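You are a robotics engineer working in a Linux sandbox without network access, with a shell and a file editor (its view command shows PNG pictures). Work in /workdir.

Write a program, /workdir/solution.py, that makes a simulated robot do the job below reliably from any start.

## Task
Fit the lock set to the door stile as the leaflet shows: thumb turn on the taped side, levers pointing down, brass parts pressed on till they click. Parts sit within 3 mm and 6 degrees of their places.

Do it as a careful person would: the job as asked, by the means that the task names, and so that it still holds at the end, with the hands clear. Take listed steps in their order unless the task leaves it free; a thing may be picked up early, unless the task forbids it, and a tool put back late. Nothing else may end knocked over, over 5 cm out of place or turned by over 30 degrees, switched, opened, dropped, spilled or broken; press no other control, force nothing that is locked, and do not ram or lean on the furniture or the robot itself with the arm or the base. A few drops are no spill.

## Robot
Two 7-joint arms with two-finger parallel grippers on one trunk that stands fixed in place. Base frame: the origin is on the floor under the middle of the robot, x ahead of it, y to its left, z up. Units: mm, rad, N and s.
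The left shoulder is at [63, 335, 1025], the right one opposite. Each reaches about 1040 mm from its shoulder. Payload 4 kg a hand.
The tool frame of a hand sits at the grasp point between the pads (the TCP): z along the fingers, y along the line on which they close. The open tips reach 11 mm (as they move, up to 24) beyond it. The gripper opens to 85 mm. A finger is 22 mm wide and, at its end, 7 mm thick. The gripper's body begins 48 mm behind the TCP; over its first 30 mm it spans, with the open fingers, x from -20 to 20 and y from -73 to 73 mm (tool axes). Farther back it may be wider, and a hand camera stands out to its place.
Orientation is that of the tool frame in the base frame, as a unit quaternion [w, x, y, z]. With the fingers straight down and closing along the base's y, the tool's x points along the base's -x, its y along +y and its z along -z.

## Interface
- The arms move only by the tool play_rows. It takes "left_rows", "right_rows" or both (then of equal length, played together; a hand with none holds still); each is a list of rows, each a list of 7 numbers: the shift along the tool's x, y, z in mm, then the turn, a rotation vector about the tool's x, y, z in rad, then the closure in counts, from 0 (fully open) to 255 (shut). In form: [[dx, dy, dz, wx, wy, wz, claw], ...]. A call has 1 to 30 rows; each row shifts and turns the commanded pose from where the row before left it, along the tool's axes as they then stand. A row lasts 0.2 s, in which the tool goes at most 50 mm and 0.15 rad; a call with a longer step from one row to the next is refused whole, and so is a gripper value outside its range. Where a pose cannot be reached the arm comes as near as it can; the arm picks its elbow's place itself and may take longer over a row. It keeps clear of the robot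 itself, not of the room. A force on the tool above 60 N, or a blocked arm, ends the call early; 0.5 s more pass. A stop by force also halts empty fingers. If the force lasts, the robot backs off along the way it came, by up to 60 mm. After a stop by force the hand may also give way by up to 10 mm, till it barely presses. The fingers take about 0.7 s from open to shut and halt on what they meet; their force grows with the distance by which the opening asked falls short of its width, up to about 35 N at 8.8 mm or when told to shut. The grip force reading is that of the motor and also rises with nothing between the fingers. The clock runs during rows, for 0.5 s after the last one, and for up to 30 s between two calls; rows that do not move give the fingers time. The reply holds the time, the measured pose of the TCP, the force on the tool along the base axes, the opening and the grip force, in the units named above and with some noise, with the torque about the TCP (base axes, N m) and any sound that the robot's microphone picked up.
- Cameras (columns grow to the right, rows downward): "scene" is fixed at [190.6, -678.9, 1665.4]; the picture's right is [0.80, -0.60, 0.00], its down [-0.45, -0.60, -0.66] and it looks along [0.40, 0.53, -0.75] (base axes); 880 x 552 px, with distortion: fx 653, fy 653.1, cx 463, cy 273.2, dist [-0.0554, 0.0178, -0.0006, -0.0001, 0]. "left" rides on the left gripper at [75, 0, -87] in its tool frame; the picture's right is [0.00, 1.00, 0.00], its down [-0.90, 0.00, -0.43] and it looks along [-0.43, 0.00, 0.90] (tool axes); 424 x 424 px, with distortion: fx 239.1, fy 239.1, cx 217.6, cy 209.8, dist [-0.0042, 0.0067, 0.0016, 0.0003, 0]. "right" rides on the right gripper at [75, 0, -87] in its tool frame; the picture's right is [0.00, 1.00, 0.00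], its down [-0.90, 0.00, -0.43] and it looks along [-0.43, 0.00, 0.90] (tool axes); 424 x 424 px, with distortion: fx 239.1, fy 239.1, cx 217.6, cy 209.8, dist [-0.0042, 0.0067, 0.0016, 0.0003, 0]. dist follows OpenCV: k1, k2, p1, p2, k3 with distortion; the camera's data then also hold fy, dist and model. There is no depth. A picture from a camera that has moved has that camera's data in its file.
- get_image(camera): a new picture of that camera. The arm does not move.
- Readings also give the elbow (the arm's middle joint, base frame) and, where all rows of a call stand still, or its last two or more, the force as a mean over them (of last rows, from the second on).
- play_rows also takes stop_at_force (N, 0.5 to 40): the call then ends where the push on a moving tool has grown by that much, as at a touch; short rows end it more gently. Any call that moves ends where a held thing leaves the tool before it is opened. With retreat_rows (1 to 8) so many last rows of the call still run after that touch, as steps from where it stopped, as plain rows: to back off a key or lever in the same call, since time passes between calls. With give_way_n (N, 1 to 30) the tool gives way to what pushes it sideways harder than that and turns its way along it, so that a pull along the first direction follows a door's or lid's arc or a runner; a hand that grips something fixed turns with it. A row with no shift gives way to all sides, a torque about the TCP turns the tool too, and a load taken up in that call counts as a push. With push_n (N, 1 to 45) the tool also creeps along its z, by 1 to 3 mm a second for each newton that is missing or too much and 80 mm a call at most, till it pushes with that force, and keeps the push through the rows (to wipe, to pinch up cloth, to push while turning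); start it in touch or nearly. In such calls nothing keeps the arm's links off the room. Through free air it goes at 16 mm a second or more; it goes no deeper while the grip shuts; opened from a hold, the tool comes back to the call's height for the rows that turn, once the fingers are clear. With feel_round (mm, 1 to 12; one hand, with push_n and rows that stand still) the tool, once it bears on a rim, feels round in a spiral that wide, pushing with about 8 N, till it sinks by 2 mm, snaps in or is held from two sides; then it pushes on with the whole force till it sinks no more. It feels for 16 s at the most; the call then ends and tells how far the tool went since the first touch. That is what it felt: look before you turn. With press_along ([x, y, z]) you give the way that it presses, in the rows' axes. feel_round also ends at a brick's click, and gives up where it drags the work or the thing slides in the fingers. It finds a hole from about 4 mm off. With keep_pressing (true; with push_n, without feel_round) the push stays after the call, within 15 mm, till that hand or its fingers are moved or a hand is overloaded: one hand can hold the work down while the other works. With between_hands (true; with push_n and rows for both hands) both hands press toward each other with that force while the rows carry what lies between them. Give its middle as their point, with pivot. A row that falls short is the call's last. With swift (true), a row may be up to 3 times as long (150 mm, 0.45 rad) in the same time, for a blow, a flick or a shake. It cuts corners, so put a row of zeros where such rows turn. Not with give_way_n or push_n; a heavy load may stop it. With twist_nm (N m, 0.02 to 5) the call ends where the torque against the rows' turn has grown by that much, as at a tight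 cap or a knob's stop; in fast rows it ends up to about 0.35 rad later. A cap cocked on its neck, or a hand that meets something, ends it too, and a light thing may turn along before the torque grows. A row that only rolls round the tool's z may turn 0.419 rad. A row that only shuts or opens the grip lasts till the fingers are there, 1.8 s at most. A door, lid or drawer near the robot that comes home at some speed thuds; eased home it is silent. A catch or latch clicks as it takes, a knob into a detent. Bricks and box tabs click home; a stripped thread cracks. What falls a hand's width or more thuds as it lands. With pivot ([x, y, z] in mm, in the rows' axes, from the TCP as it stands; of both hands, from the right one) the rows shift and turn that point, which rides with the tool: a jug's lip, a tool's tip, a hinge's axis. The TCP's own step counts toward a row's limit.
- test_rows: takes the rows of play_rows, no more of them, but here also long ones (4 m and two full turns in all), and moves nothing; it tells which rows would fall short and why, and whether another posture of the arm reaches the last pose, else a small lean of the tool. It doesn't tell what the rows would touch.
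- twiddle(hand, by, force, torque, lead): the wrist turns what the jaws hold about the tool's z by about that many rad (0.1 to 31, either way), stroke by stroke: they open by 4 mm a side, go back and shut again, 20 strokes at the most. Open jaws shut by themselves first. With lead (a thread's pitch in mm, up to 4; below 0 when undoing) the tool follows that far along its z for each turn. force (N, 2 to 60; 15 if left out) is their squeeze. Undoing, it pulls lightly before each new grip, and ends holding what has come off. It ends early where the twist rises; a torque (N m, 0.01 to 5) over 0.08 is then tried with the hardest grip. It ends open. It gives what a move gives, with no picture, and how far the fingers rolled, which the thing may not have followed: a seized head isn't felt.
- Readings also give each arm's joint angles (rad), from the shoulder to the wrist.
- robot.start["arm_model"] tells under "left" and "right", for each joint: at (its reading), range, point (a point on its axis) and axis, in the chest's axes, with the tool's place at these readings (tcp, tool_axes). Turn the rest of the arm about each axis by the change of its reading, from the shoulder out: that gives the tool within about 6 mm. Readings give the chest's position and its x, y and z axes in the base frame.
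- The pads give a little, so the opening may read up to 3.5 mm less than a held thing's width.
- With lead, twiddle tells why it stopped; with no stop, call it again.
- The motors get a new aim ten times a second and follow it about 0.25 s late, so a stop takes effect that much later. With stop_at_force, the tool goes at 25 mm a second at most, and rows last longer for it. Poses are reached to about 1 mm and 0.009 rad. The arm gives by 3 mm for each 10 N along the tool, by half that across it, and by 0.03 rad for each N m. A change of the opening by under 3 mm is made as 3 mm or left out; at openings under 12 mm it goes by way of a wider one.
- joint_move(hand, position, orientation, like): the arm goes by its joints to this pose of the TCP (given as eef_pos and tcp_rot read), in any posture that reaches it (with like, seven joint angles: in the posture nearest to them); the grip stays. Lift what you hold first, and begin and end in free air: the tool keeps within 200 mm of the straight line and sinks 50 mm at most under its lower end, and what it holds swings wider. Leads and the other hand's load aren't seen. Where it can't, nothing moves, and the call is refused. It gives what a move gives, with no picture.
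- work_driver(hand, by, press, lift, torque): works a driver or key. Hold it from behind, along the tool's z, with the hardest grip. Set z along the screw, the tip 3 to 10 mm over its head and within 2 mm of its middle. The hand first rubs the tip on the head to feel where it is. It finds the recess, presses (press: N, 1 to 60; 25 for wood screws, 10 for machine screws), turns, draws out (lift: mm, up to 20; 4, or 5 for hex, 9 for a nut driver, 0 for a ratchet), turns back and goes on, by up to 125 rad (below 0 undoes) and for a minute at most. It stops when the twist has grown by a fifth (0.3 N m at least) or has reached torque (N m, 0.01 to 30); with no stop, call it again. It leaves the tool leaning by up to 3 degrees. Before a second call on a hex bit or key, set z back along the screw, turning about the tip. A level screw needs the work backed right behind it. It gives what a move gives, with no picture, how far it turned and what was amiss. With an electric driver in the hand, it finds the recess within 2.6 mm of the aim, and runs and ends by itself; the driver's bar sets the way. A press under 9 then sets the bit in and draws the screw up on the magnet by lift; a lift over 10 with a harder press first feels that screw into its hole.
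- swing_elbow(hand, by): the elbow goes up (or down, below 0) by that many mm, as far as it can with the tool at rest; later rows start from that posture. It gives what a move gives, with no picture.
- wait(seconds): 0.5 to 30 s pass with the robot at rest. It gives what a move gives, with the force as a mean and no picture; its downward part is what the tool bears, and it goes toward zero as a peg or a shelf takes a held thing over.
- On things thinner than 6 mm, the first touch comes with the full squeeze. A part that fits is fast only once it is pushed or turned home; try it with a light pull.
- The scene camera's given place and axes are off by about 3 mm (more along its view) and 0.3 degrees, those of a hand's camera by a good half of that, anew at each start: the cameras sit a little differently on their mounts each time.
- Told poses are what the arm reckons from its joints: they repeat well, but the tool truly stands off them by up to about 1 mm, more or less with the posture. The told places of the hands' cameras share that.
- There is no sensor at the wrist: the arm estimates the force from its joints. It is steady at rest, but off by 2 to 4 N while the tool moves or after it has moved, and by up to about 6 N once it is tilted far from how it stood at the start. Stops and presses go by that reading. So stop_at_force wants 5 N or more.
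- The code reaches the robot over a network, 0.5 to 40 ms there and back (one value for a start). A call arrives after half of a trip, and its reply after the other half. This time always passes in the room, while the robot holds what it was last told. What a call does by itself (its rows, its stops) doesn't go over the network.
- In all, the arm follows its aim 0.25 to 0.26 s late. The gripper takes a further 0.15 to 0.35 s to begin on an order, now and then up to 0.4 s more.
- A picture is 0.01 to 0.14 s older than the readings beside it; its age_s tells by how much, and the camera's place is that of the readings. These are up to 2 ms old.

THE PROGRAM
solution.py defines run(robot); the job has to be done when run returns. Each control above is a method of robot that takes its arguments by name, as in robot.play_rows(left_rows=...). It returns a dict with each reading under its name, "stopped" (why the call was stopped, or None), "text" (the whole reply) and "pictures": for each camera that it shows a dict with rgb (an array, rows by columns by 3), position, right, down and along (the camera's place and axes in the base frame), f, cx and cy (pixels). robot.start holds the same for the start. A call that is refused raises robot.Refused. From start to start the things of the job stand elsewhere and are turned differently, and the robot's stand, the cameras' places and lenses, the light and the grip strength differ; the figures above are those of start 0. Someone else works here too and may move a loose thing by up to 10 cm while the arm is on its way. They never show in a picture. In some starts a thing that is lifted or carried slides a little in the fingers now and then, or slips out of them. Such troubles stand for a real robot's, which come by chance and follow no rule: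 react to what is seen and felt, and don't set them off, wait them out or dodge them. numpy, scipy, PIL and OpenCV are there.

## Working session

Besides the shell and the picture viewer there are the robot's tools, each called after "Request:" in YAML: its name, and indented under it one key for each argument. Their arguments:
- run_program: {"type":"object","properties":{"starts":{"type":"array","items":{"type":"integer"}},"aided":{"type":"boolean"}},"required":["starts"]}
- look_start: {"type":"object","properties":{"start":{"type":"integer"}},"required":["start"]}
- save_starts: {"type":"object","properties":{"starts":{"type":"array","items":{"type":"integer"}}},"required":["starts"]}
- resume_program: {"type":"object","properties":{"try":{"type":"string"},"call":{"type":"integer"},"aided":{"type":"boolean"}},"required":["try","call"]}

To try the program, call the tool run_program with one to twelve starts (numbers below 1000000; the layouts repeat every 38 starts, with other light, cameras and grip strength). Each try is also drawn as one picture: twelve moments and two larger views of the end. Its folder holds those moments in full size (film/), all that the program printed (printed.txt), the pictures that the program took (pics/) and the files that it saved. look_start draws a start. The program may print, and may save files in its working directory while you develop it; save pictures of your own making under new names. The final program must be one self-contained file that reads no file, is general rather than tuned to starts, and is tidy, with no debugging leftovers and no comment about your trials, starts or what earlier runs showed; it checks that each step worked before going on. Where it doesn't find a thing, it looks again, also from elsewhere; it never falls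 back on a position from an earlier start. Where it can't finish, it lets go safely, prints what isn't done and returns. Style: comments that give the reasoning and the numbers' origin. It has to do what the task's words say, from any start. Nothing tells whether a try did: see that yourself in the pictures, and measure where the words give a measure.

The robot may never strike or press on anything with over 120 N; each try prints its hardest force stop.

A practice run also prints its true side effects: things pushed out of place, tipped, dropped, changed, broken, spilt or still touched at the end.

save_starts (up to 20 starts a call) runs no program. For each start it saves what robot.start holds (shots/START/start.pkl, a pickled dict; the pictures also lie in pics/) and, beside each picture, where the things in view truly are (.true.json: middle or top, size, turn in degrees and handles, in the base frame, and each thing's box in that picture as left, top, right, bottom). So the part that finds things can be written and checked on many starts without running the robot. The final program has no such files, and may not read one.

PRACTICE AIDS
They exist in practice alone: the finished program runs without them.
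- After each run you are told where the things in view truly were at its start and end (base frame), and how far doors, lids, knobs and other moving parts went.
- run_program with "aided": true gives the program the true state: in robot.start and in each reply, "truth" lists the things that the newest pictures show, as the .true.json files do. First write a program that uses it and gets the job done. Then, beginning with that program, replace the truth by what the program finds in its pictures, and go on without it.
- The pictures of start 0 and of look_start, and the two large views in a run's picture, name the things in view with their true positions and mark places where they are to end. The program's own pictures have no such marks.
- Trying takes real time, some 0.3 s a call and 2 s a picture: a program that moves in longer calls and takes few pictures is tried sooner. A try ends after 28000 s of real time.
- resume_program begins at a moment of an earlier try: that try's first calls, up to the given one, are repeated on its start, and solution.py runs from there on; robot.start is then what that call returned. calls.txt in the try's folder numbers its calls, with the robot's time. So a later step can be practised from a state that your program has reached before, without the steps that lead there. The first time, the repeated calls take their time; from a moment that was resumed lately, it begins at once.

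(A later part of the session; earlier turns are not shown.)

```bash
cd /workdir; cat src/d_models.py src/e_arm.py
```

```text
# ---------------------------------------------------------------------------
# What the things look like.  Sizes were measured in calibrated pictures.
# ---------------------------------------------------------------------------

BENCH_Z, STILE_TOP = 740.0, 920.0

# The hand camera in the tool frame, as specified; the real one sits 1 to 2 mm off.
MOUNT = aim((75.0, 0.0, -87.4), (-0.4301, 0.0, 0.9028), Y)

# Edges of one open finger and of the palm (tool frame), on which the camera is calibrated.
HAND_EDGES = [
    [(-10.84, 42.72, 5.92), (-10.71, 42.61, -24.88)], [(6.69, 42.76, 11.64), (-5.17, 42.65, 11.40)],
    [(11.28, 48.15, 7.95), (11.09, 41.88, 7.81)], [(10.92, 44.25, 6.15), (11.11, 44.11, -24.97)],
    [(11.08, 49.31, -1.50), (11.14, 49.21, -24.96)], [(11.12, 48.52, -26.05), (11.13, 44.20, -26.05)],
    [(17.60, 30.02, -48.12), (17.60, 20.65, -59.07)], [(11.56, 14.64, -48.88), (11.55, 7.81, -48.87)],
    [(11.09, 6.95, -48.82), (11.07, 0.44, -50.57)], [(11.10, 15.17, -49.10), (11.10, 15.17, -51.14)]]
OPEN_HAND = [Path(*np.multiply(edge, (1, side, 1))) for edge in HAND_EDGES for side in (1, -1)]


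def tip_reach(width):
    """How far the finger tips stand beyond the TCP: they swing on 57 mm links, from 11 to 24 mm."""
    return np.sqrt(57.15 ** 2 - (width / 2 - 4.9) ** 2) - 32.6


def hand_shape(width):
    """What the gripper hides from a camera at an opening."""
    half, tip = width / 2, tip_reach(width)
    parts = [Box((-12, 12), (-16, 16), (-90, -48)), Box((-15, 15), (-40, 40), (-90, -53))]
    for side in (1, -1):
        knuckle = np.array([0, side * (half + 7.8), tip - 44])
        link = aim(knuckle, (0, side * 12.7, -77) - knuckle, X)
        parts += [Box((-11, 11), (side * half, side * (half + 7)), (tip - 38, tip)),
                  Box((-8, 8), (side * (half + 6), side * (half + 14)), (tip - 38, tip - 5)),
                  Box((-18, 18), (-7, 7), (-7, 57), link),
                  Box((-14, 14), (side * (half + 10), side * 75), (-90, tip - 36))]
    return parts


WRIST_BALLS = np.array([(0, 0, -230, 39), (0, 0, -265, 39)], float)


def finger_balls(width):
    """The fingers as balls (x, y, z, radius in the tool frame), for keeping clear."""
    half, tip, balls = width / 2, tip_reach(width), []
    for side in (1, -1):
        balls += [(x, side * (half + 3.5), tip - z, 3.5) for x in (-7.5, 0, 7.5) for z in (3.5, 12, 22, 34)]
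        balls += [(0, side * (half + 7), tip - z, 8) for z in (13, 24, 34)]
    return np.array(balls, float)


def palm_balls(width):
    """The rest of the hand: knuckles, body, camera and wrist."""
    half, tip = width / 2, tip_reach(width)
    balls = [(0, 0, z, 39) for z in (-125, -160, -195)] + [(80, 0, -98, 22), (-43, 0, -102, 23), (0, 0, -68, 20)]
    for side in (1, -1):
        balls += [(x, side * (half + y), tip - 47, 9) for x in (-9, 9) for y in (8, 23)]
        balls += [(0, side * 58, -68 - 0.2 * width, 14), (0, side * 28, -80, 20), (57, side * 30, -158, 26)]
    return np.vstack([balls, WRIST_BALLS])


def hand_balls(width):
    return np.vstack([finger_balls(width), palm_balls(width)])


# The stile: origin in the middle of its top, x away from the taped end, the tape on the -y face.
HALF_THICK, BOSS_HEIGHT, BOSS_Z = 22.0, 7.0, -57.0
LEVER_X, TURN_X = -39.0, 39.0
BOSSES = {LEVER_X: (21.5, 6.8), TURN_X: (16.5, 4.9)}  # radius and bore radius
STILE_WOOD = [Box((-130, 130), (-22, 22), (-180, -6), drawn=False),
              window((-130, 130), (-22, 22), 0), window((-90.6, 90.6), (-12.5, 12.5), 0),
              Path((-124, -22, -105), (-124, -22, 0), (-124, -4, 0), (-98, -4, 0), (-98, -22, 0),
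                   (-98, -22, -105), (-124, -22, -105))]
for _side in (1, -1):
    STILE_WOOD += [Box((-130, 130), (_side * 12.5, _side * 22), (-7, 0), drawn=False),
                   Box((_side * 90.6, _side * 130), (-22, 22), (-7, 0), drawn=False),
                   Path((-130, _side * 22, 0), (-130, _side * 22, -180)),
                   Path((130, _side * 22, 0), (130, _side * 22, -180))]
MORTISE = [window((-62.4, 62.4), (-7.8, 7.8), -6)]


def seat(side, x):
    """The frame on a face (side 1 or -1) at a boss, in the stile's frame: z outward, x up."""
    return aim((x, side * HALF_THICK, BOSS_Z), side * Y, Z)


def boss(side, x):
    radius, bore = BOSSES[x]
    foot, face = apply(seat(side, x), [(0, 0, 0), (0, 0, BOSS_HEIGHT)])
    return [Rod(foot, face, radius, rims=(1,)), Ring(face, Y, bore)]


STILE = STILE_WOOD + MORTISE + [piece for s in (1, -1) for x in BOSSES for piece in boss(s, x)]

BENCH = Box((-250, 450), (-675, 675), (-220, -180))
# The wall to the right of the bench, and the one behind it with the bench's back board.
WALLS = [Box((-1000, 600), (-900, -700), (-900, 900)), Box((470, 600), (-900, 900), (-900, 900)),
         Box((430, 470), (-675, 675), (-180, -90))]
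BRACKETS = [Box((x - 21, x + 21), ys, zs) for x in (-100, 100)
            for ys, zs in (((-47, 47), (-180, -175)), ((-25, 25), (-180, -143)))]

# The leaflet: origin under the middle of its lower edge, x toward its easel.
SHEET_FRAME = turn(Y, 32 * DEG)
LEAFLET = [Box((0, 2), (-212, 212), (0, 305), SHEET_FRAME), Box((0, 300), (-212, 212), (0, 2), drawn=False)]

# The rest for the faceplate and the spindles, and the lock's holder: origins on the bench.
REST = [Box((-85, 85), (-60, 60), (0, 8))] + [Box((-85, 85), (18 * s, 26 * s), (8, 20)) for s in (1, -1)]
HOLDER = [Box((-75, 75), (8 * s, 30 * s), (0, 40)) for s in (1, -1)]

# Lock and faceplate: origin in the middle of the plate's top, x toward the dead bolt.
LOCK = [Box((-89.5, 89.5), (-11.8, 11.8), (-3, 0)), Box((22.8, 54.8), (-4.8, 4.8), (0, 20)),
        window((-49.5, -27.5), (-6, 6), 0), Box((-49.5, -27.5), (-6, 6), (0, 5), drawn=False),
        Box((-61, 61), (-7, 7), (-81, -3))]
FACEPLATE = [Box((-89.5, 89.5), (-12, 12), (-3, 0)),
             window((-50.2, -27.3), (-6.4, 6.4), 0), window((22.4, 55.5), (-5.1, 5.1), 0)]

# Spindles: origin in the middle, z along them.
LONG_SPINDLE = [Box((-4, 4), (-4, 4), (-52.5, 52.5))]
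SHORT_SPINDLE = [Box((-3, 3), (-3, 3), (-36.5, 36.5))]

# Parts for the faces: origin in the middle of the back, z outward, x up once they are fitted.
ROSE = [Rod((0, 0, 0), (0, 0, 9.4), 25.1), Ring((0, 0, 10), Z, 6.3)]
INDICATOR = [Rod((0, 0, 0), (0, 0, 9.2), 20.1), Rod((0, 0, 9), (0, 0, 20.6), 11.8, rims=(1,)),
             Ring((0, 0, 21), Z, 9.3)]
THUMB_TURN = [Rod((0, 0, 0), (0, 0, 9.2), 20.1), Rod((0, 0, 9), (0, 0, 19.6), 8.8, rims=(1,)),
              Box((-14.7, 14.7), (-3.8, 3.8), (19.6, 36.3))]
NECK = 48.2  # from the lever's socket to the axis of its handle
LEVER = [Rod((0, 0, 0), (0, 0, 38), 9.4, rims=(0,)), Rod((-11, 0, NECK), (-100, 0, NECK), 9.4, rims=(1,)),
         Rod((0, 0, 36), (-13, 0, NECK + 1), 9.4, drawn=False)]


# ---------------------------------------------------------------------------
# Moving.  The robot doesn't keep clear of the room, so postures are chosen here.
# ---------------------------------------------------------------------------

# Link lengths and joint ranges (less a margin) from the robot's arm model.
UPPER_ARM, FOREARM, HAND_LENGTH = 420.8, 314.4, 309.5
JOINT_RANGE = np.array([2.95, 2.1, 2.95, 2.45, 2.95, 1.97, 2.95])
OPEN = 85.0
TOUCH = 6.0  # N; the force reading wanders by up to 4 N while the tool moves
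STIFFNESS = 2.2  # N per mm by which the aim lies beyond a blocked tool


class Trouble(Exception):
    """Something didn't go as planned; the message says what."""


class Lost(Exception):
    """A part isn't seen at its place."""


def placed(T, balls):
    return np.column_stack([apply(T, balls[:, :3]), balls[:, 3]])


def between(balls, others):
    """The least gap from each set of balls (..., n, 4) to other balls (m, 4)."""
    gaps = (cdist(balls[..., :3].reshape(-1, 3), others[:, :3]) - others[:, 3]).min(1)
    return (gaps.reshape(balls.shape[:-1]) - balls[..., 3]).min(-1)


class Room:
    """What stands about, as each thing's boxes and rods."""

    def __init__(self):
        self.things = {}

    def put(self, key, model, T):
        solids = [solid for solid in model if not isinstance(solid, Mark)]
        frames = [inv(T @ solid.frame @ pose((solid.low + solid.high) / 2))[:3] for solid in solids]
        self.things[key] = (np.array(frames), np.array([(solid.high - solid.low) / 2 for solid in solids]),
                            np.array([isinstance(solid, Rod) for solid in solids]))

    def remove(self, key):
        self.things.pop(key, None)

    def gap(self, balls, skip=()):
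        """The least gap from each set of balls (..., n, 4) to any thing but those in `skip`."""
        frames, halves, rods = map(np.concatenate, zip(*(self.things[key] for key in self.things if key not in skip)))
        local = balls[..., :3] @ frames[:, :, :3].reshape(-1, 3).T + frames[:, :, 3].ravel()
        local = np.abs(local.reshape(*balls.shape[:-1], -1, 3))
        local[..., rods, 0], local[..., rods, 1] = np.hypot(local[..., rods, 0], local[..., rods, 1]), 0
        out = local - halves
        gaps = np.linalg.norm(np.maximum(out, 0), axis=-1) + np.minimum(out.max(-1), 0)
        return (gaps.min(-1) - balls[..., 3]).min(-1)

    def tightness(self, route, widths, part):
        """What it costs to have the hand at these poses and openings; inf where it would touch anything.

        Only the fingers may be at the part, and they may come close to other things too.
        """
        least = 10.0
        for T, width in itertools.product(route, widths):
            least = min(least, self.gap(placed(T, palm_balls(width))))
            if least < 0 or self.gap(placed(T, finger_balls(width)), skip=[part]) < 0:
                return np.inf
        return 0.3 * (10 - least)


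def roll_pitch_roll(R):
    """Both ways to write rotations as turns about z, y and z."""
    angles = np.column_stack([np.arctan2(R[:, 1, 2], R[:, 0, 2]), np.arccos(np.clip(R[:, 2, 2], -1, 1)),
                              np.arctan2(R[:, 2, 1], -R[:, 2, 0])])
    return angles, (angles * (1, -1, 1) + (0, np.pi, 0)) % (2 * np.pi) - np.pi


class Arm:
    def __init__(self, rig, name):
        self.rig, self.name = rig, name
        self.side = 1 if name == "left" else -1
        self.model, self.chest = rig.reading["arm_model"][name], np.array(rig.reading["chest position"])
        self.shoulder = self.chest + (60, self.side * 330, 0)
        # The two arms are mirror images: their roll joints count the opposite way.
        self.signs = np.array([-1, 1, 1, 1, 1, 1, 1]) if name == "left" else np.array([1, 1, -1, 1, -1, 1, -1])
        self.aimed = self.at  # rows add to the commanded pose, which isn't reported
        self.haven = self.at  # the pose in free air from which the hand last went in among things
        self.idle_force = np.zeros(3)
        self.claw = 0
        self.load = np.zeros((0, 4))  # balls round what the hand holds, in the tool frame
        self.told_mount = self.mount = None
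        # High on the arm's own side, where it is out of the way.
        self.parking = pose((380, self.side * 390, 1150)) @ turn(Z, 0.5 * self.side) @ aim((0, 0, 0), -Z, -X)

    @property
    def other(self):
        return self.rig.arm(-self.side)

    @property
    def at(self):
        w, x, y, z = self.rig.reading[self.name + "_tcp_rot"]
        return pose(self.rig.reading[self.name + "_eef_pos"], Rotation.from_quat([x, y, z, w]).as_matrix())

    @property
    def joints(self):
        return np.array(self.rig.reading[self.name + "_joint angles"])

    @property
    def width(self):
        return float(np.clip(self.rig.reading[self.name + "_gripper_width"], 0, OPEN))

    @property
    def force(self):
        return np.array(self.rig.reading[self.name + "_ft_force"])

    def holds(self, width):
        """The pads give a little, so the opening may read up to 3.5 mm less than a held thing's width."""
        return width - 3.8 < self.width < width + 3.5

    # -- kinematics --

    def chain(self, joints):
        """For rows of joint angles: a point on each joint's axis, the axes, and the tool's pose."""
        turned = np.atleast_2d(joints) - self.model["at"]
        ways = unit(self.model["axis"])
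        turns = Rotation.from_rotvec((turned[..., None] * ways).reshape(-1, 3)).as_matrix().reshape(-1, 7, 3, 3)
        R, t = np.tile(np.eye(3), (len(turned), 1, 1)), np.tile(self.chest, (len(turned), 1))
        points, axes = [], []
        for joint, point in enumerate(np.array(self.model["point"])):
            points.append(R @ point + t)
            axes.append(R @ ways[joint])
            R = R @ turns[:, joint]
            t = points[-1] - R @ point
        tool = np.tile(np.eye(4), (len(turned), 1, 1))
        tool[:, :3, :3], tool[:, :3, 3] = R @ np.transpose(self.model["tool_axes"]), R @ self.model["tcp"] + t
        return np.stack(points, 1), np.stack(axes, 1), tool

    def follow(self, joints, T):
        """From each row of joint angles, the nearest that reaches T, and whether it does."""
        for _ in range(6):
            points, axes, tool = self.chain(joints)
            # Turns are weighed by 200 mm, so that they count about as much as shifts.
            twist = Rotation.from_matrix(T[:3, :3] @ tool[:, :3, :3].transpose(0, 2, 1)).as_rotvec()
            miss = np.hstack([T[:3, 3] - tool[:, :3, 3], 200 * twist])
            reached = np.linalg.norm(miss, axis=1) < 1
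            if reached.all():
                break
            J = np.dstack([np.cross(axes, tool[:, None, :3, 3] - points), 200 * axes])
            pull = np.linalg.solve(J.transpose(0, 2, 1) @ J + 25 * np.eye(6), miss[..., None])
            joints = joints + np.clip((J @ pull)[..., 0], -0.4, 0.4)
        # A straight elbow or wrist is singular, and the robot won't swing through it.
        return joints, reached & np.all(np.abs(joints) < JOINT_RANGE, axis=1) & (joints[:, 3] > 0.3) & (joints[:, 5] > 0.2)

    def postures(self, T):
        """Joint angles that reach T, for elbow places from inboard over upright to level outboard.

        They are solved for an ideal shoulder, elbow and wrist, then refined on the arm's model.
        """
        span = apply(T, (0, 0, -HAND_LENGTH)) - self.shoulder
        length = np.linalg.norm(span)
        if not 260 < length < UPPER_ARM + FOREARM - 4:
            return np.zeros((0, 7))
        way, along = span / length, (UPPER_ARM ** 2 - FOREARM ** 2 + length ** 2) / (2 * length)
        up = unit(Z - way * way[2])
        swing = np.arange(-40, 91, 20)[:, None] * DEG
        elbow = along * way + np.sqrt(UPPER_ARM ** 2 - along ** 2) * (
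            np.cos(swing) * up + np.sin(swing) * self.side * np.cross(up, way))
        upper, fore = unit(elbow), unit(span - elbow)
        hinge, bend = unit(np.cross(upper, fore)), np.arccos((upper * fore).sum(1))
        shoulders = roll_pitch_roll(np.stack([np.cross(hinge, upper), hinge, upper], -1))
        wrist = roll_pitch_roll(np.stack([np.cross(hinge, fore), hinge, fore], 1) @ (T[:3, :3] * (-1, -1, 1)))[0]
        found = np.vstack([np.column_stack([shoulder, bend, wrist]) for shoulder in shoulders]) * self.signs
        found, good = self.follow(found[np.abs(found[:, 0]) < 2.2], T)  # the shoulder faces the bench
        return found[good]

    def body(self, joints, carried):
        """Balls round the arm, and the `carried` ones (tool frame), for each row of joint angles."""
        points, _, tool = self.chain(joints)
        shoulder, elbow, wrist = points[:, 1:2], points[:, 3:4], points[:, 5:6]
        share = np.array([0.4, 0.6, 0.8, 1.0])[:, None]
        centres = [shoulder + share * (elbow - shoulder), elbow + share * (wrist - elbow),
                   tool[:, None, :3, 3] + carried[:, :3] @ tool[:, :3, :3].transpose(0, 2, 1)]
        radii = np.r_[55, 55, 62, 72, 50, 50, 52, 62, carried[:, 3]]
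        return np.dstack([np.concatenate(centres, 1), np.tile(radii, (len(tool), 1))])

    # -- orders --

    def play(self, rows, **options):
        """Play rows of six numbers; returns whether a touch that was asked for ended them."""
        for first in range(0, len(rows), 30):
            part = [[float(v) for v in row] + [self.claw] for row in rows[first:first + 30]]
            stopped = self.rig.order(self, "play_rows", **{self.name + "_rows": part}, **options)
            if stopped and not options:
                raise Trouble(f"the {self.name} arm was {stopped}")
            if stopped or "push_n" in options:
                self.aimed = self.at
                return True
            for row in part:
                self.aimed = self.aimed @ shift(*row[:3]) @ turn(row[3:6])
        return False

    def glide(self, T, step=25.0, **options):
        """Go straight to T, by at most `step` mm and a like angle per row."""
        length, angle = gap(self.aimed, T)
        n = int(np.ceil(max(length / step, angle / (0.004 * step), 1)))
        poses = [blend(self.aimed, T, i / n) for i in range(n + 1)]
        moves = [inv(a) @ b for a, b in zip(poses, poses[1:])]
        return self.play([np.r_[move[:3, 3], rotvec(move)] for move in moves], **options)

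    def creep(self, T, force=TOUCH):
        """Go slowly to T; returns whether the hand touched something on the way."""
        return self.glide(T, step=4.0, stop_at_force=force)

    def rest(self, rows=2):
        """Stand still; the force reading is then a mean."""
        self.play(np.zeros((rows, 6)))

    def settle(self, T, tolerance=0.3):
        """Get the TCP to T; joint friction leaves it up to 1 mm off, differently at each nudge."""
        self.glide(T, step=15)
        for _ in range(8):
            error = inv(self.at) @ T
            if np.linalg.norm(error[:3, 3]) < tolerance and np.linalg.norm(rotvec(error)) < 0.004:
                return
            self.play([np.r_[0.8 * np.clip(error[:3, 3], -5, 5), 0.8 * np.clip(rotvec(error), -0.05, 0.05)], np.zeros(6)])
            self.aimed = T
        if gap(self.at, T)[0] > 2:
            raise Trouble(f"the {self.name} arm falls short of {np.round(T[:3, 3])}")

    def tare(self):
        """Note what the force reading shows in free air: up to 6 N, by the posture."""
        self.rest(3)
        self.idle_force = self.force

    def press(self, way, force, **options):
        """Push along `way` (base axes); the robot goes by its raw reading."""
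        raw = float(np.clip(force - self.idle_force @ way, 5, 45))
        self.play(np.zeros((4, 6)), push_n=raw, press_along=(way @ self.at[:3, :3]).tolist(), **options)

    def relax(self, way):
        """After a press the aim lies deep in the work: draw it back till the hand barely pushes."""
        for _ in range(5):
            push = (self.idle_force - self.force) @ way
            if push < 3:
                break
            self.play([np.r_[-min(push / STIFFNESS, 12) * way @ self.at[:3, :3], 0, 0, 0], np.zeros(6), np.zeros(6)])
        self.aimed = self.at

    def open_to(self, width):
        """0 shuts the fingers with their full force."""
        claw = int(np.clip(round(255 * (1 - width / OPEN)), 0, 255))
        if claw != self.claw:
            self.claw = claw
            self.rest(1)

    def withdraw(self):
        """Go back into free air by the way the hand came."""
        if gap(self.aimed, self.haven)[0] > 3:
            self.glide(self.haven, step=12)

    def swing(self, T, joints, splits=3):
        """Go straight in joint space, in halves where the swing is wide; False if the robot refuses."""
        path = self.chain(np.linspace(self.joints, joints, 9))[2]
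        stray = path[:, :3, 3] - np.linspace(path[0, :3, 3], path[-1, :3, 3], 9)
        sink = min(path[0, 2, 3], path[-1, 2, 3]) - path[:, 2, 3].min()
        if not splits or (np.linalg.norm(stray, axis=1).max() < 150 and sink < 30):
            x, y, z, w = Rotation.from_matrix(T[:3, :3]).as_quat().tolist()
            try:
                stopped = self.rig.order(self, "joint_move", hand=self.name, position=T[:3, 3].tolist(),
                                         orientation=[w, x, y, z], like=joints.tolist())
            except self.rig.robot.Refused:
                if splits < 2:
                    return False
            else:
                if stopped:
                    raise Trouble(f"the {self.name} arm was {stopped}")
                self.aimed = self.haven = T
                return True
        return self.swing(path[4], (self.joints + joints) / 2, splits - 1) and self.swing(T, joints, splits - 1)

    # -- planning --

    def carried(self):
        return np.vstack([hand_balls(self.width), self.load])

    def surround(self, parked=False):
        """Balls round the robot's two columns and round the other arm, as it is or as it will be parked."""
        columns = np.array([[*(arm.shoulder - z * Z), 60] for arm in self.rig.arms for z in (0, 100, 200)])
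        return np.vstack([columns, self.other.parked if parked else self.other.body(self.other.joints, self.other.carried())[0]])

    def parked(self):
        postures = self.postures(self.parking)
        return self.body(postures[np.abs(postures[:, 2]).argmin()], hand_balls(OPEN))[0]

    def room(self, joints, carried, surround):
        """The least gap to the room and to the robot itself, per row of joint angles."""
        balls = self.body(joints, carried)
        return np.minimum(self.rig.room.gap(balls), between(balls[:, 1:], surround) - 10)

    def awkwardness(self, joints, route, surround):
        """What it costs to go along the poses in straight moves from each posture (inf: it can't).

        A joint near its end, a nearly straight wrist or elbow and things near the arm all count.
        """
        cost = np.zeros(len(joints))
        for T in route if len(joints) else ():
            joints, good = self.follow(joints, T)
            room = self.room(joints, WRIST_BALLS, surround)
            strain = np.column_stack([np.abs(joints) - (JOINT_RANGE - 0.35), 0.45 - joints[:, 5], 0.55 - joints[:, 3]])
            here = 20 * (np.maximum(strain, 0) ** 2).sum(1) + np.maximum(70 - room, 0) / 25
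            cost = np.maximum(cost, np.where(good & (room > 15), here, np.inf))
        return cost

    def effort(self, route):
        """The cost of a route in the best posture, with the other arm parked; reaching across counts too."""
        across = max(-self.side * route[0][1, 3] - 100, 0) / 300
        return self.awkwardness(self.postures(route[0]), route, self.surround(parked=True)).min(initial=np.inf) + across

    def is_clear(self, path, surround):
        """Whether rows of joint angles keep 30 mm off everything, or what their ends do if that is less."""
        carried = self.carried()
        tcp, ends = self.chain(path)[2][:, :3, 3], self.room(path[[0, -1]], carried, surround)
        need = np.min([ends[i] - 3 + 0.1 * np.linalg.norm(tcp - tcp[i], axis=1) for i in (0, -1)], axis=0)
        need = np.minimum(need, 30)
        return all(np.all(self.room(path[::every], carried, surround) >= need[::every]) for every in (6, 1))

    def courses(self, goals, surround):
        """Clear courses to one of the goal postures: straight swings first, then with a stop on the way."""
        start, chance = self.joints, self.rig.chance
        which = chance.integers(0, len(goals), 400)
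        stops = start + chance.uniform(0.1, 0.9, (400, 1)) * (goals[which] - start)
        stops += chance.normal(size=(400, 7)) * chance.uniform(0.1, 0.7, (400, 1))
        stops[:, 1] -= np.sign(stops[:, 1]) * chance.uniform(0, 0.4, 400)  # a raised shoulder lifts the hand
        usable = np.all(np.abs(stops) < JOINT_RANGE, axis=1) & (stops[:, 3] > 0.3) & (stops[:, 5] > 0.2)
        detour = np.linalg.norm(stops - start, axis=1) + np.linalg.norm(stops - goals[which], axis=1) + 0.3 * which
        detours = [[stops[i], goals[which[i]]] for i in np.argsort(detour) if usable[i]]
        for course in [[goal] for goal in goals] + detours[:150]:
            legs = [np.linspace(a, b, 3 + int(np.abs(b - a).max() / 0.05)) for a, b in zip([start] + course, course)]
            if self.is_clear(np.vstack(legs), surround):
                yield course

    def travel(self, T, then=()):
        """Go to T through free air, in a posture that suits the straight moves to the poses `then`."""
        self.withdraw()
        route, surround = [T, *then], self.surround()
        goals = self.postures(T)
        cost = self.awkwardness(goals, route, surround)
        if not np.isfinite(cost).any():
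            raise Trouble(f"the {self.name} arm can't reach {np.round(T[:3, 3])}")
        length, angle = gap(self.at, T)
        if length < 120 and angle < 0.4:
            path = [self.joints]
            for share in np.linspace(0.2, 1, 5):
                path.append(self.follow(path[-1][None], blend(self.at, T, share))[0][0])
            if self.awkwardness(path[-1][None], route, surround)[0] < cost.min() + 0.4 and self.is_clear(np.array(path), surround):
                self.haven = T
                self.glide(T)
                return
        goals, cost = goals[np.isfinite(cost)], cost[np.isfinite(cost)]
        for attempt in range(4):
            best = goals[np.argsort(cost + 0.15 * np.abs(goals - self.joints).sum(1))][:4]
            # After a refusal another course is tried, from wherever the arm has got to.
            for *stops, goal in itertools.islice(self.courses(best, surround), 2 * attempt, 2 * attempt + 1):
                if all(self.swing(self.chain(stop)[2][0], stop) for stop in stops) and self.swing(T, goal):
                    return
        raise Trouble(f"the {self.name} arm finds no clear way to {np.round(T[:3, 3])}")

    def park(self):
        if gap(self.aimed, self.parking)[0] > 3:
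            self.travel(self.parking)

    # -- the hand's camera --

    def calibrate(self, picture):
        """Find where the camera really sits from a picture of the open fingers."""
        self.told_mount = inv(self.at) @ View(picture).frame
        views = [View(picture, MOUNT)]
        T = scan(OPEN_HAND, np.eye(4), views, spread(4, 4, 7, step=0.5))
        self.mount = inv(fit(OPEN_HAND, T, views, (1.5, 1.5, 2, 0.15, 0.15, 0.15), reach=2.5)[0]) @ MOUNT

    def view(self, picture):
        tool = View(picture).frame @ inv(self.told_mount)
        return View(picture, tool @ self.mount, [(hand_shape(self.width), tool)])

    def look(self):
        """Pictures are a little older than their poses, so the hand comes to rest first."""
        self.rest()
        return self.view(self.rig.picture(self.name))

    def look_at(self, point, distance, screens):
        """A view of a point on the bench, from as near above it as the arm comfortably gets."""
        best = np.inf, None
        for slant in (0, 12, 24, 36):
            for bearing in range(0, 360, 45) if slant else (0,):
                back = (turn(Z, bearing * DEG) @ turn(Y, slant * DEG))[:3, 2]
                eye = point + distance * back
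                if any(hidden(model, T, eye, point[None] + 10 * Z, grow=15)[0] for model, T in screens):
                    continue
                for roll in range(0, 360, 45):
                    # Tipped by 9 degrees, since the fingers fill the bottom of the picture.
                    T = aim(eye, -back, turn(Z, roll * DEG)[:3, 0]) @ turn(X, -9 * DEG) @ inv(self.mount)
                    goals = self.postures(T) if self.rig.room.gap(placed(T, self.carried())) > 40 else np.zeros((0, 7))
                    cost = self.awkwardness(goals, [T], self.surround()) + 0.15 * np.abs(goals - self.joints).sum(1)
                    best = min(best, (cost.min(initial=np.inf) + 0.03 * slant, T), key=lambda item: item[0])
            if best[0] < 0.03 * slant + 0.7:
                break
        if not np.isfinite(best[0]):
            raise Trouble(f"the {self.name} arm can't look at {np.round(point)}")
        self.travel(best[1])
        return self.look()


class Rig:
    """The robot with its newest readings."""

    def __init__(self, robot):
        self.robot, self.reading = robot, robot.start
        self.arms = Arm(self, "left"), Arm(self, "right")
        self.room = Room()
        self.heard = []
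        self.chance = np.random.default_rng(0)

    def arm(self, side):
        return self.arms[0 if side > 0 else 1]

    def order(self, arm, control, **arguments):
        """Returns why the move was stopped, or None."""
        self.reading = getattr(self.robot, control)(**arguments)
        self.heard += re.findall(r"[a-z]+", str(self.reading.get("heard") or ""))
        stopped = self.reading["stopped"]
        if stopped:
            arm.aimed = arm.at
            if control == "joint_move":
                arm.haven = arm.at
            if "left the tool" in stopped:
                raise Trouble("it slipped out of the fingers")
        return stopped

    def picture(self, camera):
        return self.robot.get_image(camera=camera)["pictures"][camera]
```

```bash
cd /workdir; cat src/f_find.py src/g_parts.py
```

```text
# ---------------------------------------------------------------------------
# Finding.  Colour tells roughly where a thing may lie, its edges tell exactly.
# ---------------------------------------------------------------------------

def ramp(values, low, high):
    """0 at `low`, 1 at `high`."""
    return np.clip((values - low) / (high - low), 0, 1)


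def level_grid(xs, ys, z):
    return np.stack([*np.meshgrid(xs, ys), np.full((len(ys), len(xs)), float(z))], -1)


def spaced(points, count):
    """Some of the points, each as far as can be from those before it."""
    chosen, far = [], -np.linalg.norm(points - points.mean(0), axis=1)
    for _ in range(count):
        chosen.append(points[far.argmax()])
        away = np.linalg.norm(points - chosen[-1], axis=1)
        far = away if len(chosen) == 1 else np.minimum(far, away)
    return np.array(chosen)


def edge_points(model):
    return np.vstack([points for solid in model for points, _ in solid.edges(1e3 * (X + Y + Z), 3.0)])


def tints(rgb):
    """Warmth (red over blue) and yellowness (green over both); shade hardly changes them."""
    red, green, blue = np.moveaxis(np.log(rgb + 10), -1, 0)
    return np.stack([red - blue, 2 * green - red - blue], -1)


def on_bench(stile, points, margin):
    """Which points lie over the bench, at least `margin` from its edges."""
    level = apply(inv(stile), points)[..., :2]
    return np.all((level > BENCH.low[:2] + margin) & (level < BENCH.high[:2] - margin), axis=-1)


class Chart:
    """A view laid flat on the bench, with what its colours say.

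    Against the blue bench, warmth and yellowness are 0.28 and 0 for steel and for glare, 0.76 and
    0.07 for wood, up to 1.1 and 0.5 for brass; red has a yellowness under -0.15.  The maps hold 1
    for yes, -1 for no and 0 where the bench isn't seen.
    """

    CELL = 2.0

    def __init__(self, view, stile, screens):
        self.view, self.screens = view, screens
        self.corner = stile[:2, 3] - (500, 800)
        points = level_grid(*(self.corner[i] + np.arange(0, size, self.CELL) for i, size in enumerate((1100, 1600))), BENCH_Z)
        self.seen = on_bench(stile, points, 5)
        self.seen[self.seen] = view.sees(points[self.seen], screens)
        tint = tints(view.colours(view.project(points)))
        if self.seen.any():
            shown = tint[self.seen]
            tint -= np.median(shown[shown[:, 0] <= np.percentile(shown[:, 0], 10) + 0.1], axis=0)
        warmth, yellow = tint[..., 0], tint[..., 1]
        thing = ramp(warmth, 0.09, 0.2)
        wood = ramp(warmth, 0.4, 0.55) * ramp(np.abs(yellow - 0.09 * warmth), 0.2, 0.1)
        shares = {"thing": thing, "metal": thing * (1 - wood), "red": ramp(yellow, -0.05, -0.15)}
        self.maps = {name: ((2 * share - 1) * self.seen).astype(np.float32) for name, share in shares.items()}
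        # Places to search: every 3 mm, as a spindle is 6 mm wide.
        places = level_grid(*(self.corner[i] + np.arange(0, size, 3.0) for i, size in enumerate((1100, 1600))), BENCH_Z)
        self.places = places[on_bench(stile, places, 0)]

    def read(self, name, points):
        eye = self.view.eye
        stretch = (eye[2] - BENCH_Z) / np.maximum(eye[2] - points[..., 2:], 1)
        cells = np.rint((eye[:2] + (points[..., :2] - eye[:2]) * stretch - self.corner) / self.CELL).astype(int)
        rows, columns = self.seen.shape
        return self.maps[name][np.clip(cells[..., 1], 0, rows - 1), np.clip(cells[..., 0], 0, columns - 1)]


class Lie:
    """One way for a model to lie: its pose T over a spot on the bench, and probes in and round it.

    Its outline from above repeats `repeats` times in a turn (0: it is round); `twins` are the
    turns (degrees) among which its edges then decide.  Only "metal" stands out against wood.
    """

    def __init__(self, model, T, repeats=1, twins=(0,), colour="thing", tilt=0.1):
        self.model, self.T, self.twins, self.colour, self.tilt = posed(model, T), T, twins, colour, tilt
        corners = edge_points(self.model)
        self.bare = corners[:, 2].min() < 2  # it lies on the bench itself
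        low, high = corners.min(0) - 12, corners.max(0) + 12
        points = level_grid(np.arange(low[0], high[0]), np.arange(low[1], high[1]), 0)
        overhead = 1e6 * Z
        covered = hidden(self.model, np.eye(4), overhead, points - Z)
        for z in np.arange(max(low[2], 0), high[2], 3.0):
            points[hidden(self.model, np.eye(4), overhead, points * (1, 1, 0) + z * Z), 2] = z
        inward = ndimage.distance_transform_edt(covered)
        outward, nearest = ndimage.distance_transform_edt(~covered, return_indices=True)
        points[..., 2] = points[..., 2][tuple(nearest)]
        self.inner = spaced(points[(inward >= 3) & (inward <= 5)], 40)
        # Brass throws a coloured halo on the bench, so the outer probes keep well off it.
        self.outer = spaced(points[np.abs(outward - (7 if colour == "metal" else 10)) <= 1], 40)
        # Neighbouring turns differ by 5 mm at the far end.
        step = 5 / np.linalg.norm(self.inner[:, :2], axis=1).max()
        self.yaws = np.arange(0, 2 * np.pi / repeats, step) if repeats else [0.0]

    def likeness(self, chart, places, yaw):
        """-1 to 1 for each place: the colour is found within the outline and not round it.

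        Up to a third of the probes may be out of sight without loss.
        """
        inner, outer = (chart.read(self.colour, places[:, None] + apply(turn(Z, yaw), probes))
                        for probes in (self.inner, self.outer))
        inner, outer = (values.mean(1) / np.maximum((values != 0).mean(1), 2 / 3) for values in (inner, outer))
        return (inner - outer) / 2

    def guesses(self, chart, count):
        """The likeliest spots (poses on the bench)."""
        places = chart.places
        scores, yaws = np.zeros(len(places)), np.zeros(len(places))
        for yaw in self.yaws:
            probes = apply(turn(Z, yaw), self.inner[:4])
            keep = np.flatnonzero(chart.read(self.colour, places + probes[0]) > 0.3)
            keep = keep[chart.read(self.colour, places[keep, None] + probes).mean(1) > 0.2]
            score = self.likeness(chart, places[keep], yaw)
            better = score > scores[keep]
            scores[keep[better]], yaws[keep[better]] = score[better], yaw
        for _ in range(count):
            best = scores.argmax()
            if scores[best] < 0.35:
                return
            yield pose(places[best]) @ turn(Z, yaws[best])
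            scores[np.linalg.norm(places - places[best], axis=1) < 25] = 0

    def centred(self, chart, spot):
        """The middle of the nearby spots that fit the colours best; highlights don't mislead this."""
        places = spot[:3, 3] + spread(8, 8, 0, 1.0)[:, :3, 3]
        yaws = yaw_of(spot) + (self.yaws[1] * np.linspace(-1.5, 1.5, 7) if len(self.yaws) > 1 else np.zeros(1))
        scores = np.array([self.likeness(chart, places, yaw) for yaw in yaws])
        weights = np.exp((scores - scores.max()) / 0.03)
        place = np.average(places, 0, weights.sum(0))
        return pose((*place[:2], BENCH_Z)) @ turn(Z, np.average(yaws, 0, weights.sum(1)))

    def measure(self, chart, spot, twins):
        """Refine a spot; returns it with a score from 0 to 1, for edges and colour."""
        spot, found = self.centred(chart, spot), []
        step = 10 * DEG if len(self.yaws) == 1 else 1 * DEG
        changes = spread(2, 2, 0, 1.0, [turn(Z, a * step) for a in (0, -1, 1)])
        for twin in twins:
            T = scan(self.model, spot @ turn(Z, twin * DEG), [chart.view], changes, chart.screens)
            found.append(fit(self.model, T, [chart.view], (2, 2, 0.7, self.tilt, self.tilt, 5), 3.0, chart.screens))
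        spot, share = max(found, key=lambda item: item[1])
        return spot, share * self.likeness(chart, spot[None, :3, 3], yaw_of(spot))[0]

    def shown(self, chart, spot):
        """The share of the thing that the chart would show at a spot."""
        return np.mean(chart.read("thing", apply(spot, self.inner)) != 0)


def stile_guesses(view):
    """Places where the level of the stile's top shows a dark slot between two light wooden rims."""
    points = level_grid(np.arange(200, 1100, 2.0), np.arange(-600, 600, 2.0), STILE_TOP)
    rgb = view.colours(view.project(points))
    light = np.log(rgb[..., 0] + 20)
    rim = cv2.blur(light, (100, 3))
    merit = np.minimum(np.roll(rim, 8, 0), np.roll(rim, -8, 0)) - cv2.blur(light, (50, 4))
    merit *= cv2.blur(view.sees(points).astype(np.float32), (100, 20)) > 0.5
    merit *= cv2.blur(tints(rgb)[..., 0], (100, 20)) > 0.03
    for _ in range(2):
        i, j = np.unravel_index(merit.argmax(), merit.shape)
        merit[max(i - 15, 0):i + 15, max(j - 40, 0):j + 40] = 0
        yield pose(points[i, j])


def find_stile(views):
    """The stile's pose and the share of its outline that lies on edges."""
    changes = spread(24, 6, 0, 2, [turn(Z, a * DEG) for a in (0, -2, 2, -4, 4)])
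    return max((fit(STILE, scan(STILE, T, [view], changes), views, (3, 3, 0.3, 0.05, 0.05, 3), reach=4)
                for view in views for T in stile_guesses(view)), key=lambda found: found[1])


def find_leaflet(charts, stile):
    """The leaflet's pose, or None: paper lies just within its lower and side edges, bench just outside."""
    along, up = np.linspace(-200, 200, 17), np.linspace(20, 200, 6)
    inner = apply(SHEET_FRAME, [(0, y, 12) for y in along] + [(0, s * 200, z) for s in (1, -1) for z in up])
    outer = apply(SHEET_FRAME, [(0, y, -12) for y in along] + [(0, s * 226, z) for s in (1, -1) for z in up])
    places = apply(stile, level_grid(np.arange(0, 400, 8), np.arange(-520, 520, 8), -180).reshape(-1, 3))
    best = 0.6, None
    for yaw in np.arange(-30, 31, 3) * DEG:
        score = 0
        for chart in charts:
            paper, bench = (chart.read("thing", places[:, None] + apply(turn(Z, yaw), probes)) for probes in (inner, outer))
            score += ((paper > 0.5) & (bench < -0.5)).mean(1) - 0.5 * (paper < -0.5).mean(1)
        best = max(best, (score.max(), pose(places[score.argmax()]) @ turn(Z, yaw)), key=lambda item: item[0])
    if best[1] is None:
        return None
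    views, screens = [chart.view for chart in charts], charts[0].screens
    T = scan(LEAFLET, best[1], views, spread(12, 12, 0, 2, [turn(Z, a * DEG) for a in (0, -1, 1, -2, 2)]), screens)
    return fit(LEAFLET, T, views, (4, 4, 0.5, 0.1, 1, 1), 3.0, screens)[0]


# ---------------------------------------------------------------------------
# The parts: how they lie, how they are held and how they go in.
# Each goes in along the -z of its own frame.
# ---------------------------------------------------------------------------

def fingertips(at, down, axes, width):
    """The pose with these axes at which the fingers, going `down`, reach as far as `at`.

    A leaning finger leads with a corner, so `at` moves toward that: 8 of 11 mm at 30 degrees.
    """
    slope = axes[:, 0] @ down
    aside = 8 * np.clip(slope / 0.5, -1, 1)
    tip = at - down * (11 - abs(aside)) * abs(slope) - aside * axes[:, 0]
    return pose(tip, axes) @ shift(z=-tip_reach(width))


class Grip:
    """The tool's pose T in a part's frame; a `final` grip can put the part in its place.

    `reach` is its pose at the part on the bench; it differs if the part swings square in the fingers.
    """

    def __init__(self, T, width, cost, final, reach=None):
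        self.T, self.width, self.cost, self.final = T, width, cost, final
        self.reach = T if reach is None else reach


def pinches(at, down, across, width, leans=(0, 12, -12, 23, -23, 34, -34, 45, -45), cost=0.0, final=False):
    """Grips that close along `across` and lean about it, with the camera on either side.

    Upright is best; else the camera sees more from the upper side of the leaning hand.
    """
    grips = []
    for lean, flip in itertools.product(leans, (1, -1)):
        axes = (aim((0, 0, 0), down, flip * np.cross(across, down)) @ turn(Y, flip * lean * DEG))[:3, :3]
        extra = 0.012 * abs(lean) + 0.5 * (abs(lean) > 40) + 0.2 * (flip * lean < 0)
        grips.append(Grip(fingertips(np.array(at, float), down, axes, width), width, cost + extra, final))
    return grips


def rolls(count):
    return [turn(Z, 2 * np.pi * i / count) for i in range(count)]


class Kind:
    """
    lies, falls: how it is laid out, and how else it may come to lie once it has fallen
    turns: the turns that leave it the same
    entry: how far from its place it is held before it goes in, about 5 mm short of any touch
    short: how far from its place the fingers have to let go
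    button: where its outer side is pressed, and at what opening
    clicks: whether it snaps on
    least: the lowest score at which a sighting counts
    """

    def __init__(self, name, model, lies, falls=(), grips=(), turns=(np.eye(4),), entry=0.0, short=0.0,
                 button=None, clicks=True, least=0.45):
        self.name, self.model, self.lies, self.falls, self.grips, self.turns = name, model, lies, list(falls), grips, turns
        self.entry, self.short, self.button, self.clicks, self.least = entry, short, button, clicks, least
        self.balls = np.column_stack([spaced(edge_points(model), 40), np.full(40, 3.0)])


class Part:
    def __init__(self, kind):
        self.kind = kind
        self.at = self.lie = None  # its pose and how it lies, while it is on the bench
        self.arm = self.grip = self.held = None  # `held` is its pose in the tool frame
        self.place = None  # its pose in the stile's frame, once it is in
        self.last = None  # where it was last known to be
        self.fallen = self.done = False
        self.failures = []  # the arms and grips with which taking it up went wrong

    @property
    def spot(self):
        return self.at @ inv(self.lie.T)


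RAIL_TOP = 20.0
UPSIDE_DOWN = turn(X, np.pi)


def spindle_kind(name, model, half, thickness, short):
    """Held at its outer end by a hand that leans outward; between the rails the fingers go deep."""
    lying = [aim((0, 0, z + thickness / 2), X, Z) for z in (RAIL_TOP, 0)]
    return Kind(name, model, [Lie(model, lying[0], 2, colour="metal")], [Lie(model, lying[1], 2)],
                pinches((-8, 0, half - 2), -X, -Y, thickness, (30, 45), final=True)
                + pinches((1 - thickness / 2, 0, half - 7), -X, -Y, thickness, (20, 30), 0.6, final=True),
                [roll @ flip for roll in rolls(4) for flip in (np.eye(4), UPSIDE_DOWN)],
                entry=HALF_THICK + BOSS_HEIGHT + half + 5, short=short, button=((0, 0, half), 0), clicks=False, least=0.55)


def tipped(model, radius, rim_height, top_radius, top_height, roll=0.0):
    """A disc with a knob that lies on its side, on the disc's front edge and the knob's end."""
    slant = np.arctan2(radius - top_radius, top_height - rim_height)
    T = turn(Y, np.pi / 2 + slant) @ shift(-radius, 0, -rim_height) @ turn(Z, roll)
    return Lie(model, T, tilt=3.0)


def rim_pinches(radius, across):
    """Grips on the rim of a disc that lies face down or on its side."""
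    return (pinches((0, 0, 8), Z, across, 2 * radius, (0, 15, -15))
            + [grip for side in (1, -1) for grip in pinches(6 * side * np.cross(across, Z) + 4 * Z, side * np.cross(across, Z), across, 2 * radius)])


def lever_pinches(down):
    """Grips on a lever that lies flat: on its handle, also a little askew as that is round, or on its neck."""
    grips = pinches(NECK * Z - 60 * X + 7.5 * down, down, Z, 18.8) + pinches(20 * Z + 7.5 * down, down, X, 18.8, cost=1.0)
    for askew in (turn(X, a * DEG) for a in (14, -14)):
        grips += pinches(NECK * Z - 70 * X + 3 * apply(askew, down), apply(askew, down), askew[:3, 2], 18.8, cost=1.5)
    return grips


def blade_pinches():
    """Grips on the thumb turn's blade.  In a tight corner the hand comes 20 degrees askew; the
    blade then rises by 4 mm as it tips square."""
    grips = pinches((0, 0, 21), -Z, Y, 7.6, final=True)
    return grips + [Grip(grip.T, grip.width, grip.cost + 2.5, True, shift(z=32) @ turn(X, a * DEG) @ shift(z=-28) @ grip.T)
                    for grip in grips for a in (20, -20)]


def make_kinds():
    lever_flat = [shift(z=9.4) @ aim((0, 0, 0), side * Y, X) @ shift(45, 0, -29) for side in (1, -1)]
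    kinds = [
        Kind("lock", LOCK, [Lie(LOCK, shift(z=89), 2, (0, 180), "metal")],
             grips=pinches((37, 0, 1.5), -Z, Y, 9.6, (15, -15, 25, -25, 35, -35, 45, -45), final=True),
             entry=90, clicks=False, least=0.25),
        spindle_kind("long spindle", LONG_SPINDLE, 54, 8, short=5),
        spindle_kind("short spindle", SHORT_SPINDLE, 38, 6, short=14),
        Kind("faceplate", FACEPLATE, [Lie(FACEPLATE, shift(z=RAIL_TOP + 3), 2, (0, 180), "metal")],
             [Lie(FACEPLATE, shift(z=3), 2, (0, 180))],
             pinches((42, 0, -6), -Z, Y, 24, (0, 15, -15, 25, -25), final=True)
             + pinches((0, 0, -6), -Z, Y, 24, (0, 15, -15, 25, -25), 0.4, final=True)
             + pinches((0, 0, -2.5), -Z, Y, 24, (0, 10, -10), 1.0, final=True),
             entry=25, short=8, button=((-5, 0, 0), 0), least=0.5),
        Kind("indicator", INDICATOR, [Lie(INDICATOR, np.eye(4), 0)],
             [Lie(INDICATOR, shift(z=21) @ UPSIDE_DOWN, 0), tipped(INDICATOR, 20.1, 9.2, 11.8, 20.6)],
             pinches((0, 0, 10.4), -Z, Y, 23.6, final=True) + rim_pinches(20.1, Y), rolls(24),
             entry=20, button=((0, 0, 21), 0), least=0.35),
        Kind("thumb turn", THUMB_TURN, [Lie(THUMB_TURN, np.eye(4), 0, range(0, 180, 30))],
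             [tipped(THUMB_TURN, 20.1, 9.2, 3.8, 36.3, np.pi / 2), tipped(THUMB_TURN, 20.1, 9.2, 14.7, 36.3)],
             blade_pinches() + rim_pinches(20.1, X) + rim_pinches(20.1, Y)
             + [grip for roll in rolls(12)[:6] for grip in pinches((0, 0, 1.8), -Z, roll[:3, 0], 40.2)], rolls(2),
             entry=20, button=((0, 0, 36.3), 0), least=0.35),
        Kind("rose", ROSE, [Lie(ROSE, np.eye(4), 0)], [Lie(ROSE, shift(z=10) @ UPSIDE_DOWN, 0)],
             pinches((0, 0, 1.8), -Z, Y, 50.2, final=True) + pinches((0, 0, 8.2), Z, Y, 50.2), rolls(24),
             entry=37, button=((0, 0, 10), 20)),
        # A lever is taken up by its handle and passed to the other hand, which holds it along the neck.
        Kind("lever", LEVER, [Lie(LEVER, T) for T in lever_flat],
             grips=pinches((-3, 0, 21), -Z, Y, 18.8, (0, 15, -15), final=True)
             + [grip for side in (1, -1) for grip in lever_pinches(side * Y)],
             entry=28, button=((-7, 0, 57), 0), least=0.3),
        Kind("rest", REST, [Lie(REST, np.eye(4), 2)], least=0.25)]
    return {kind.name: kind for kind in kinds}
```

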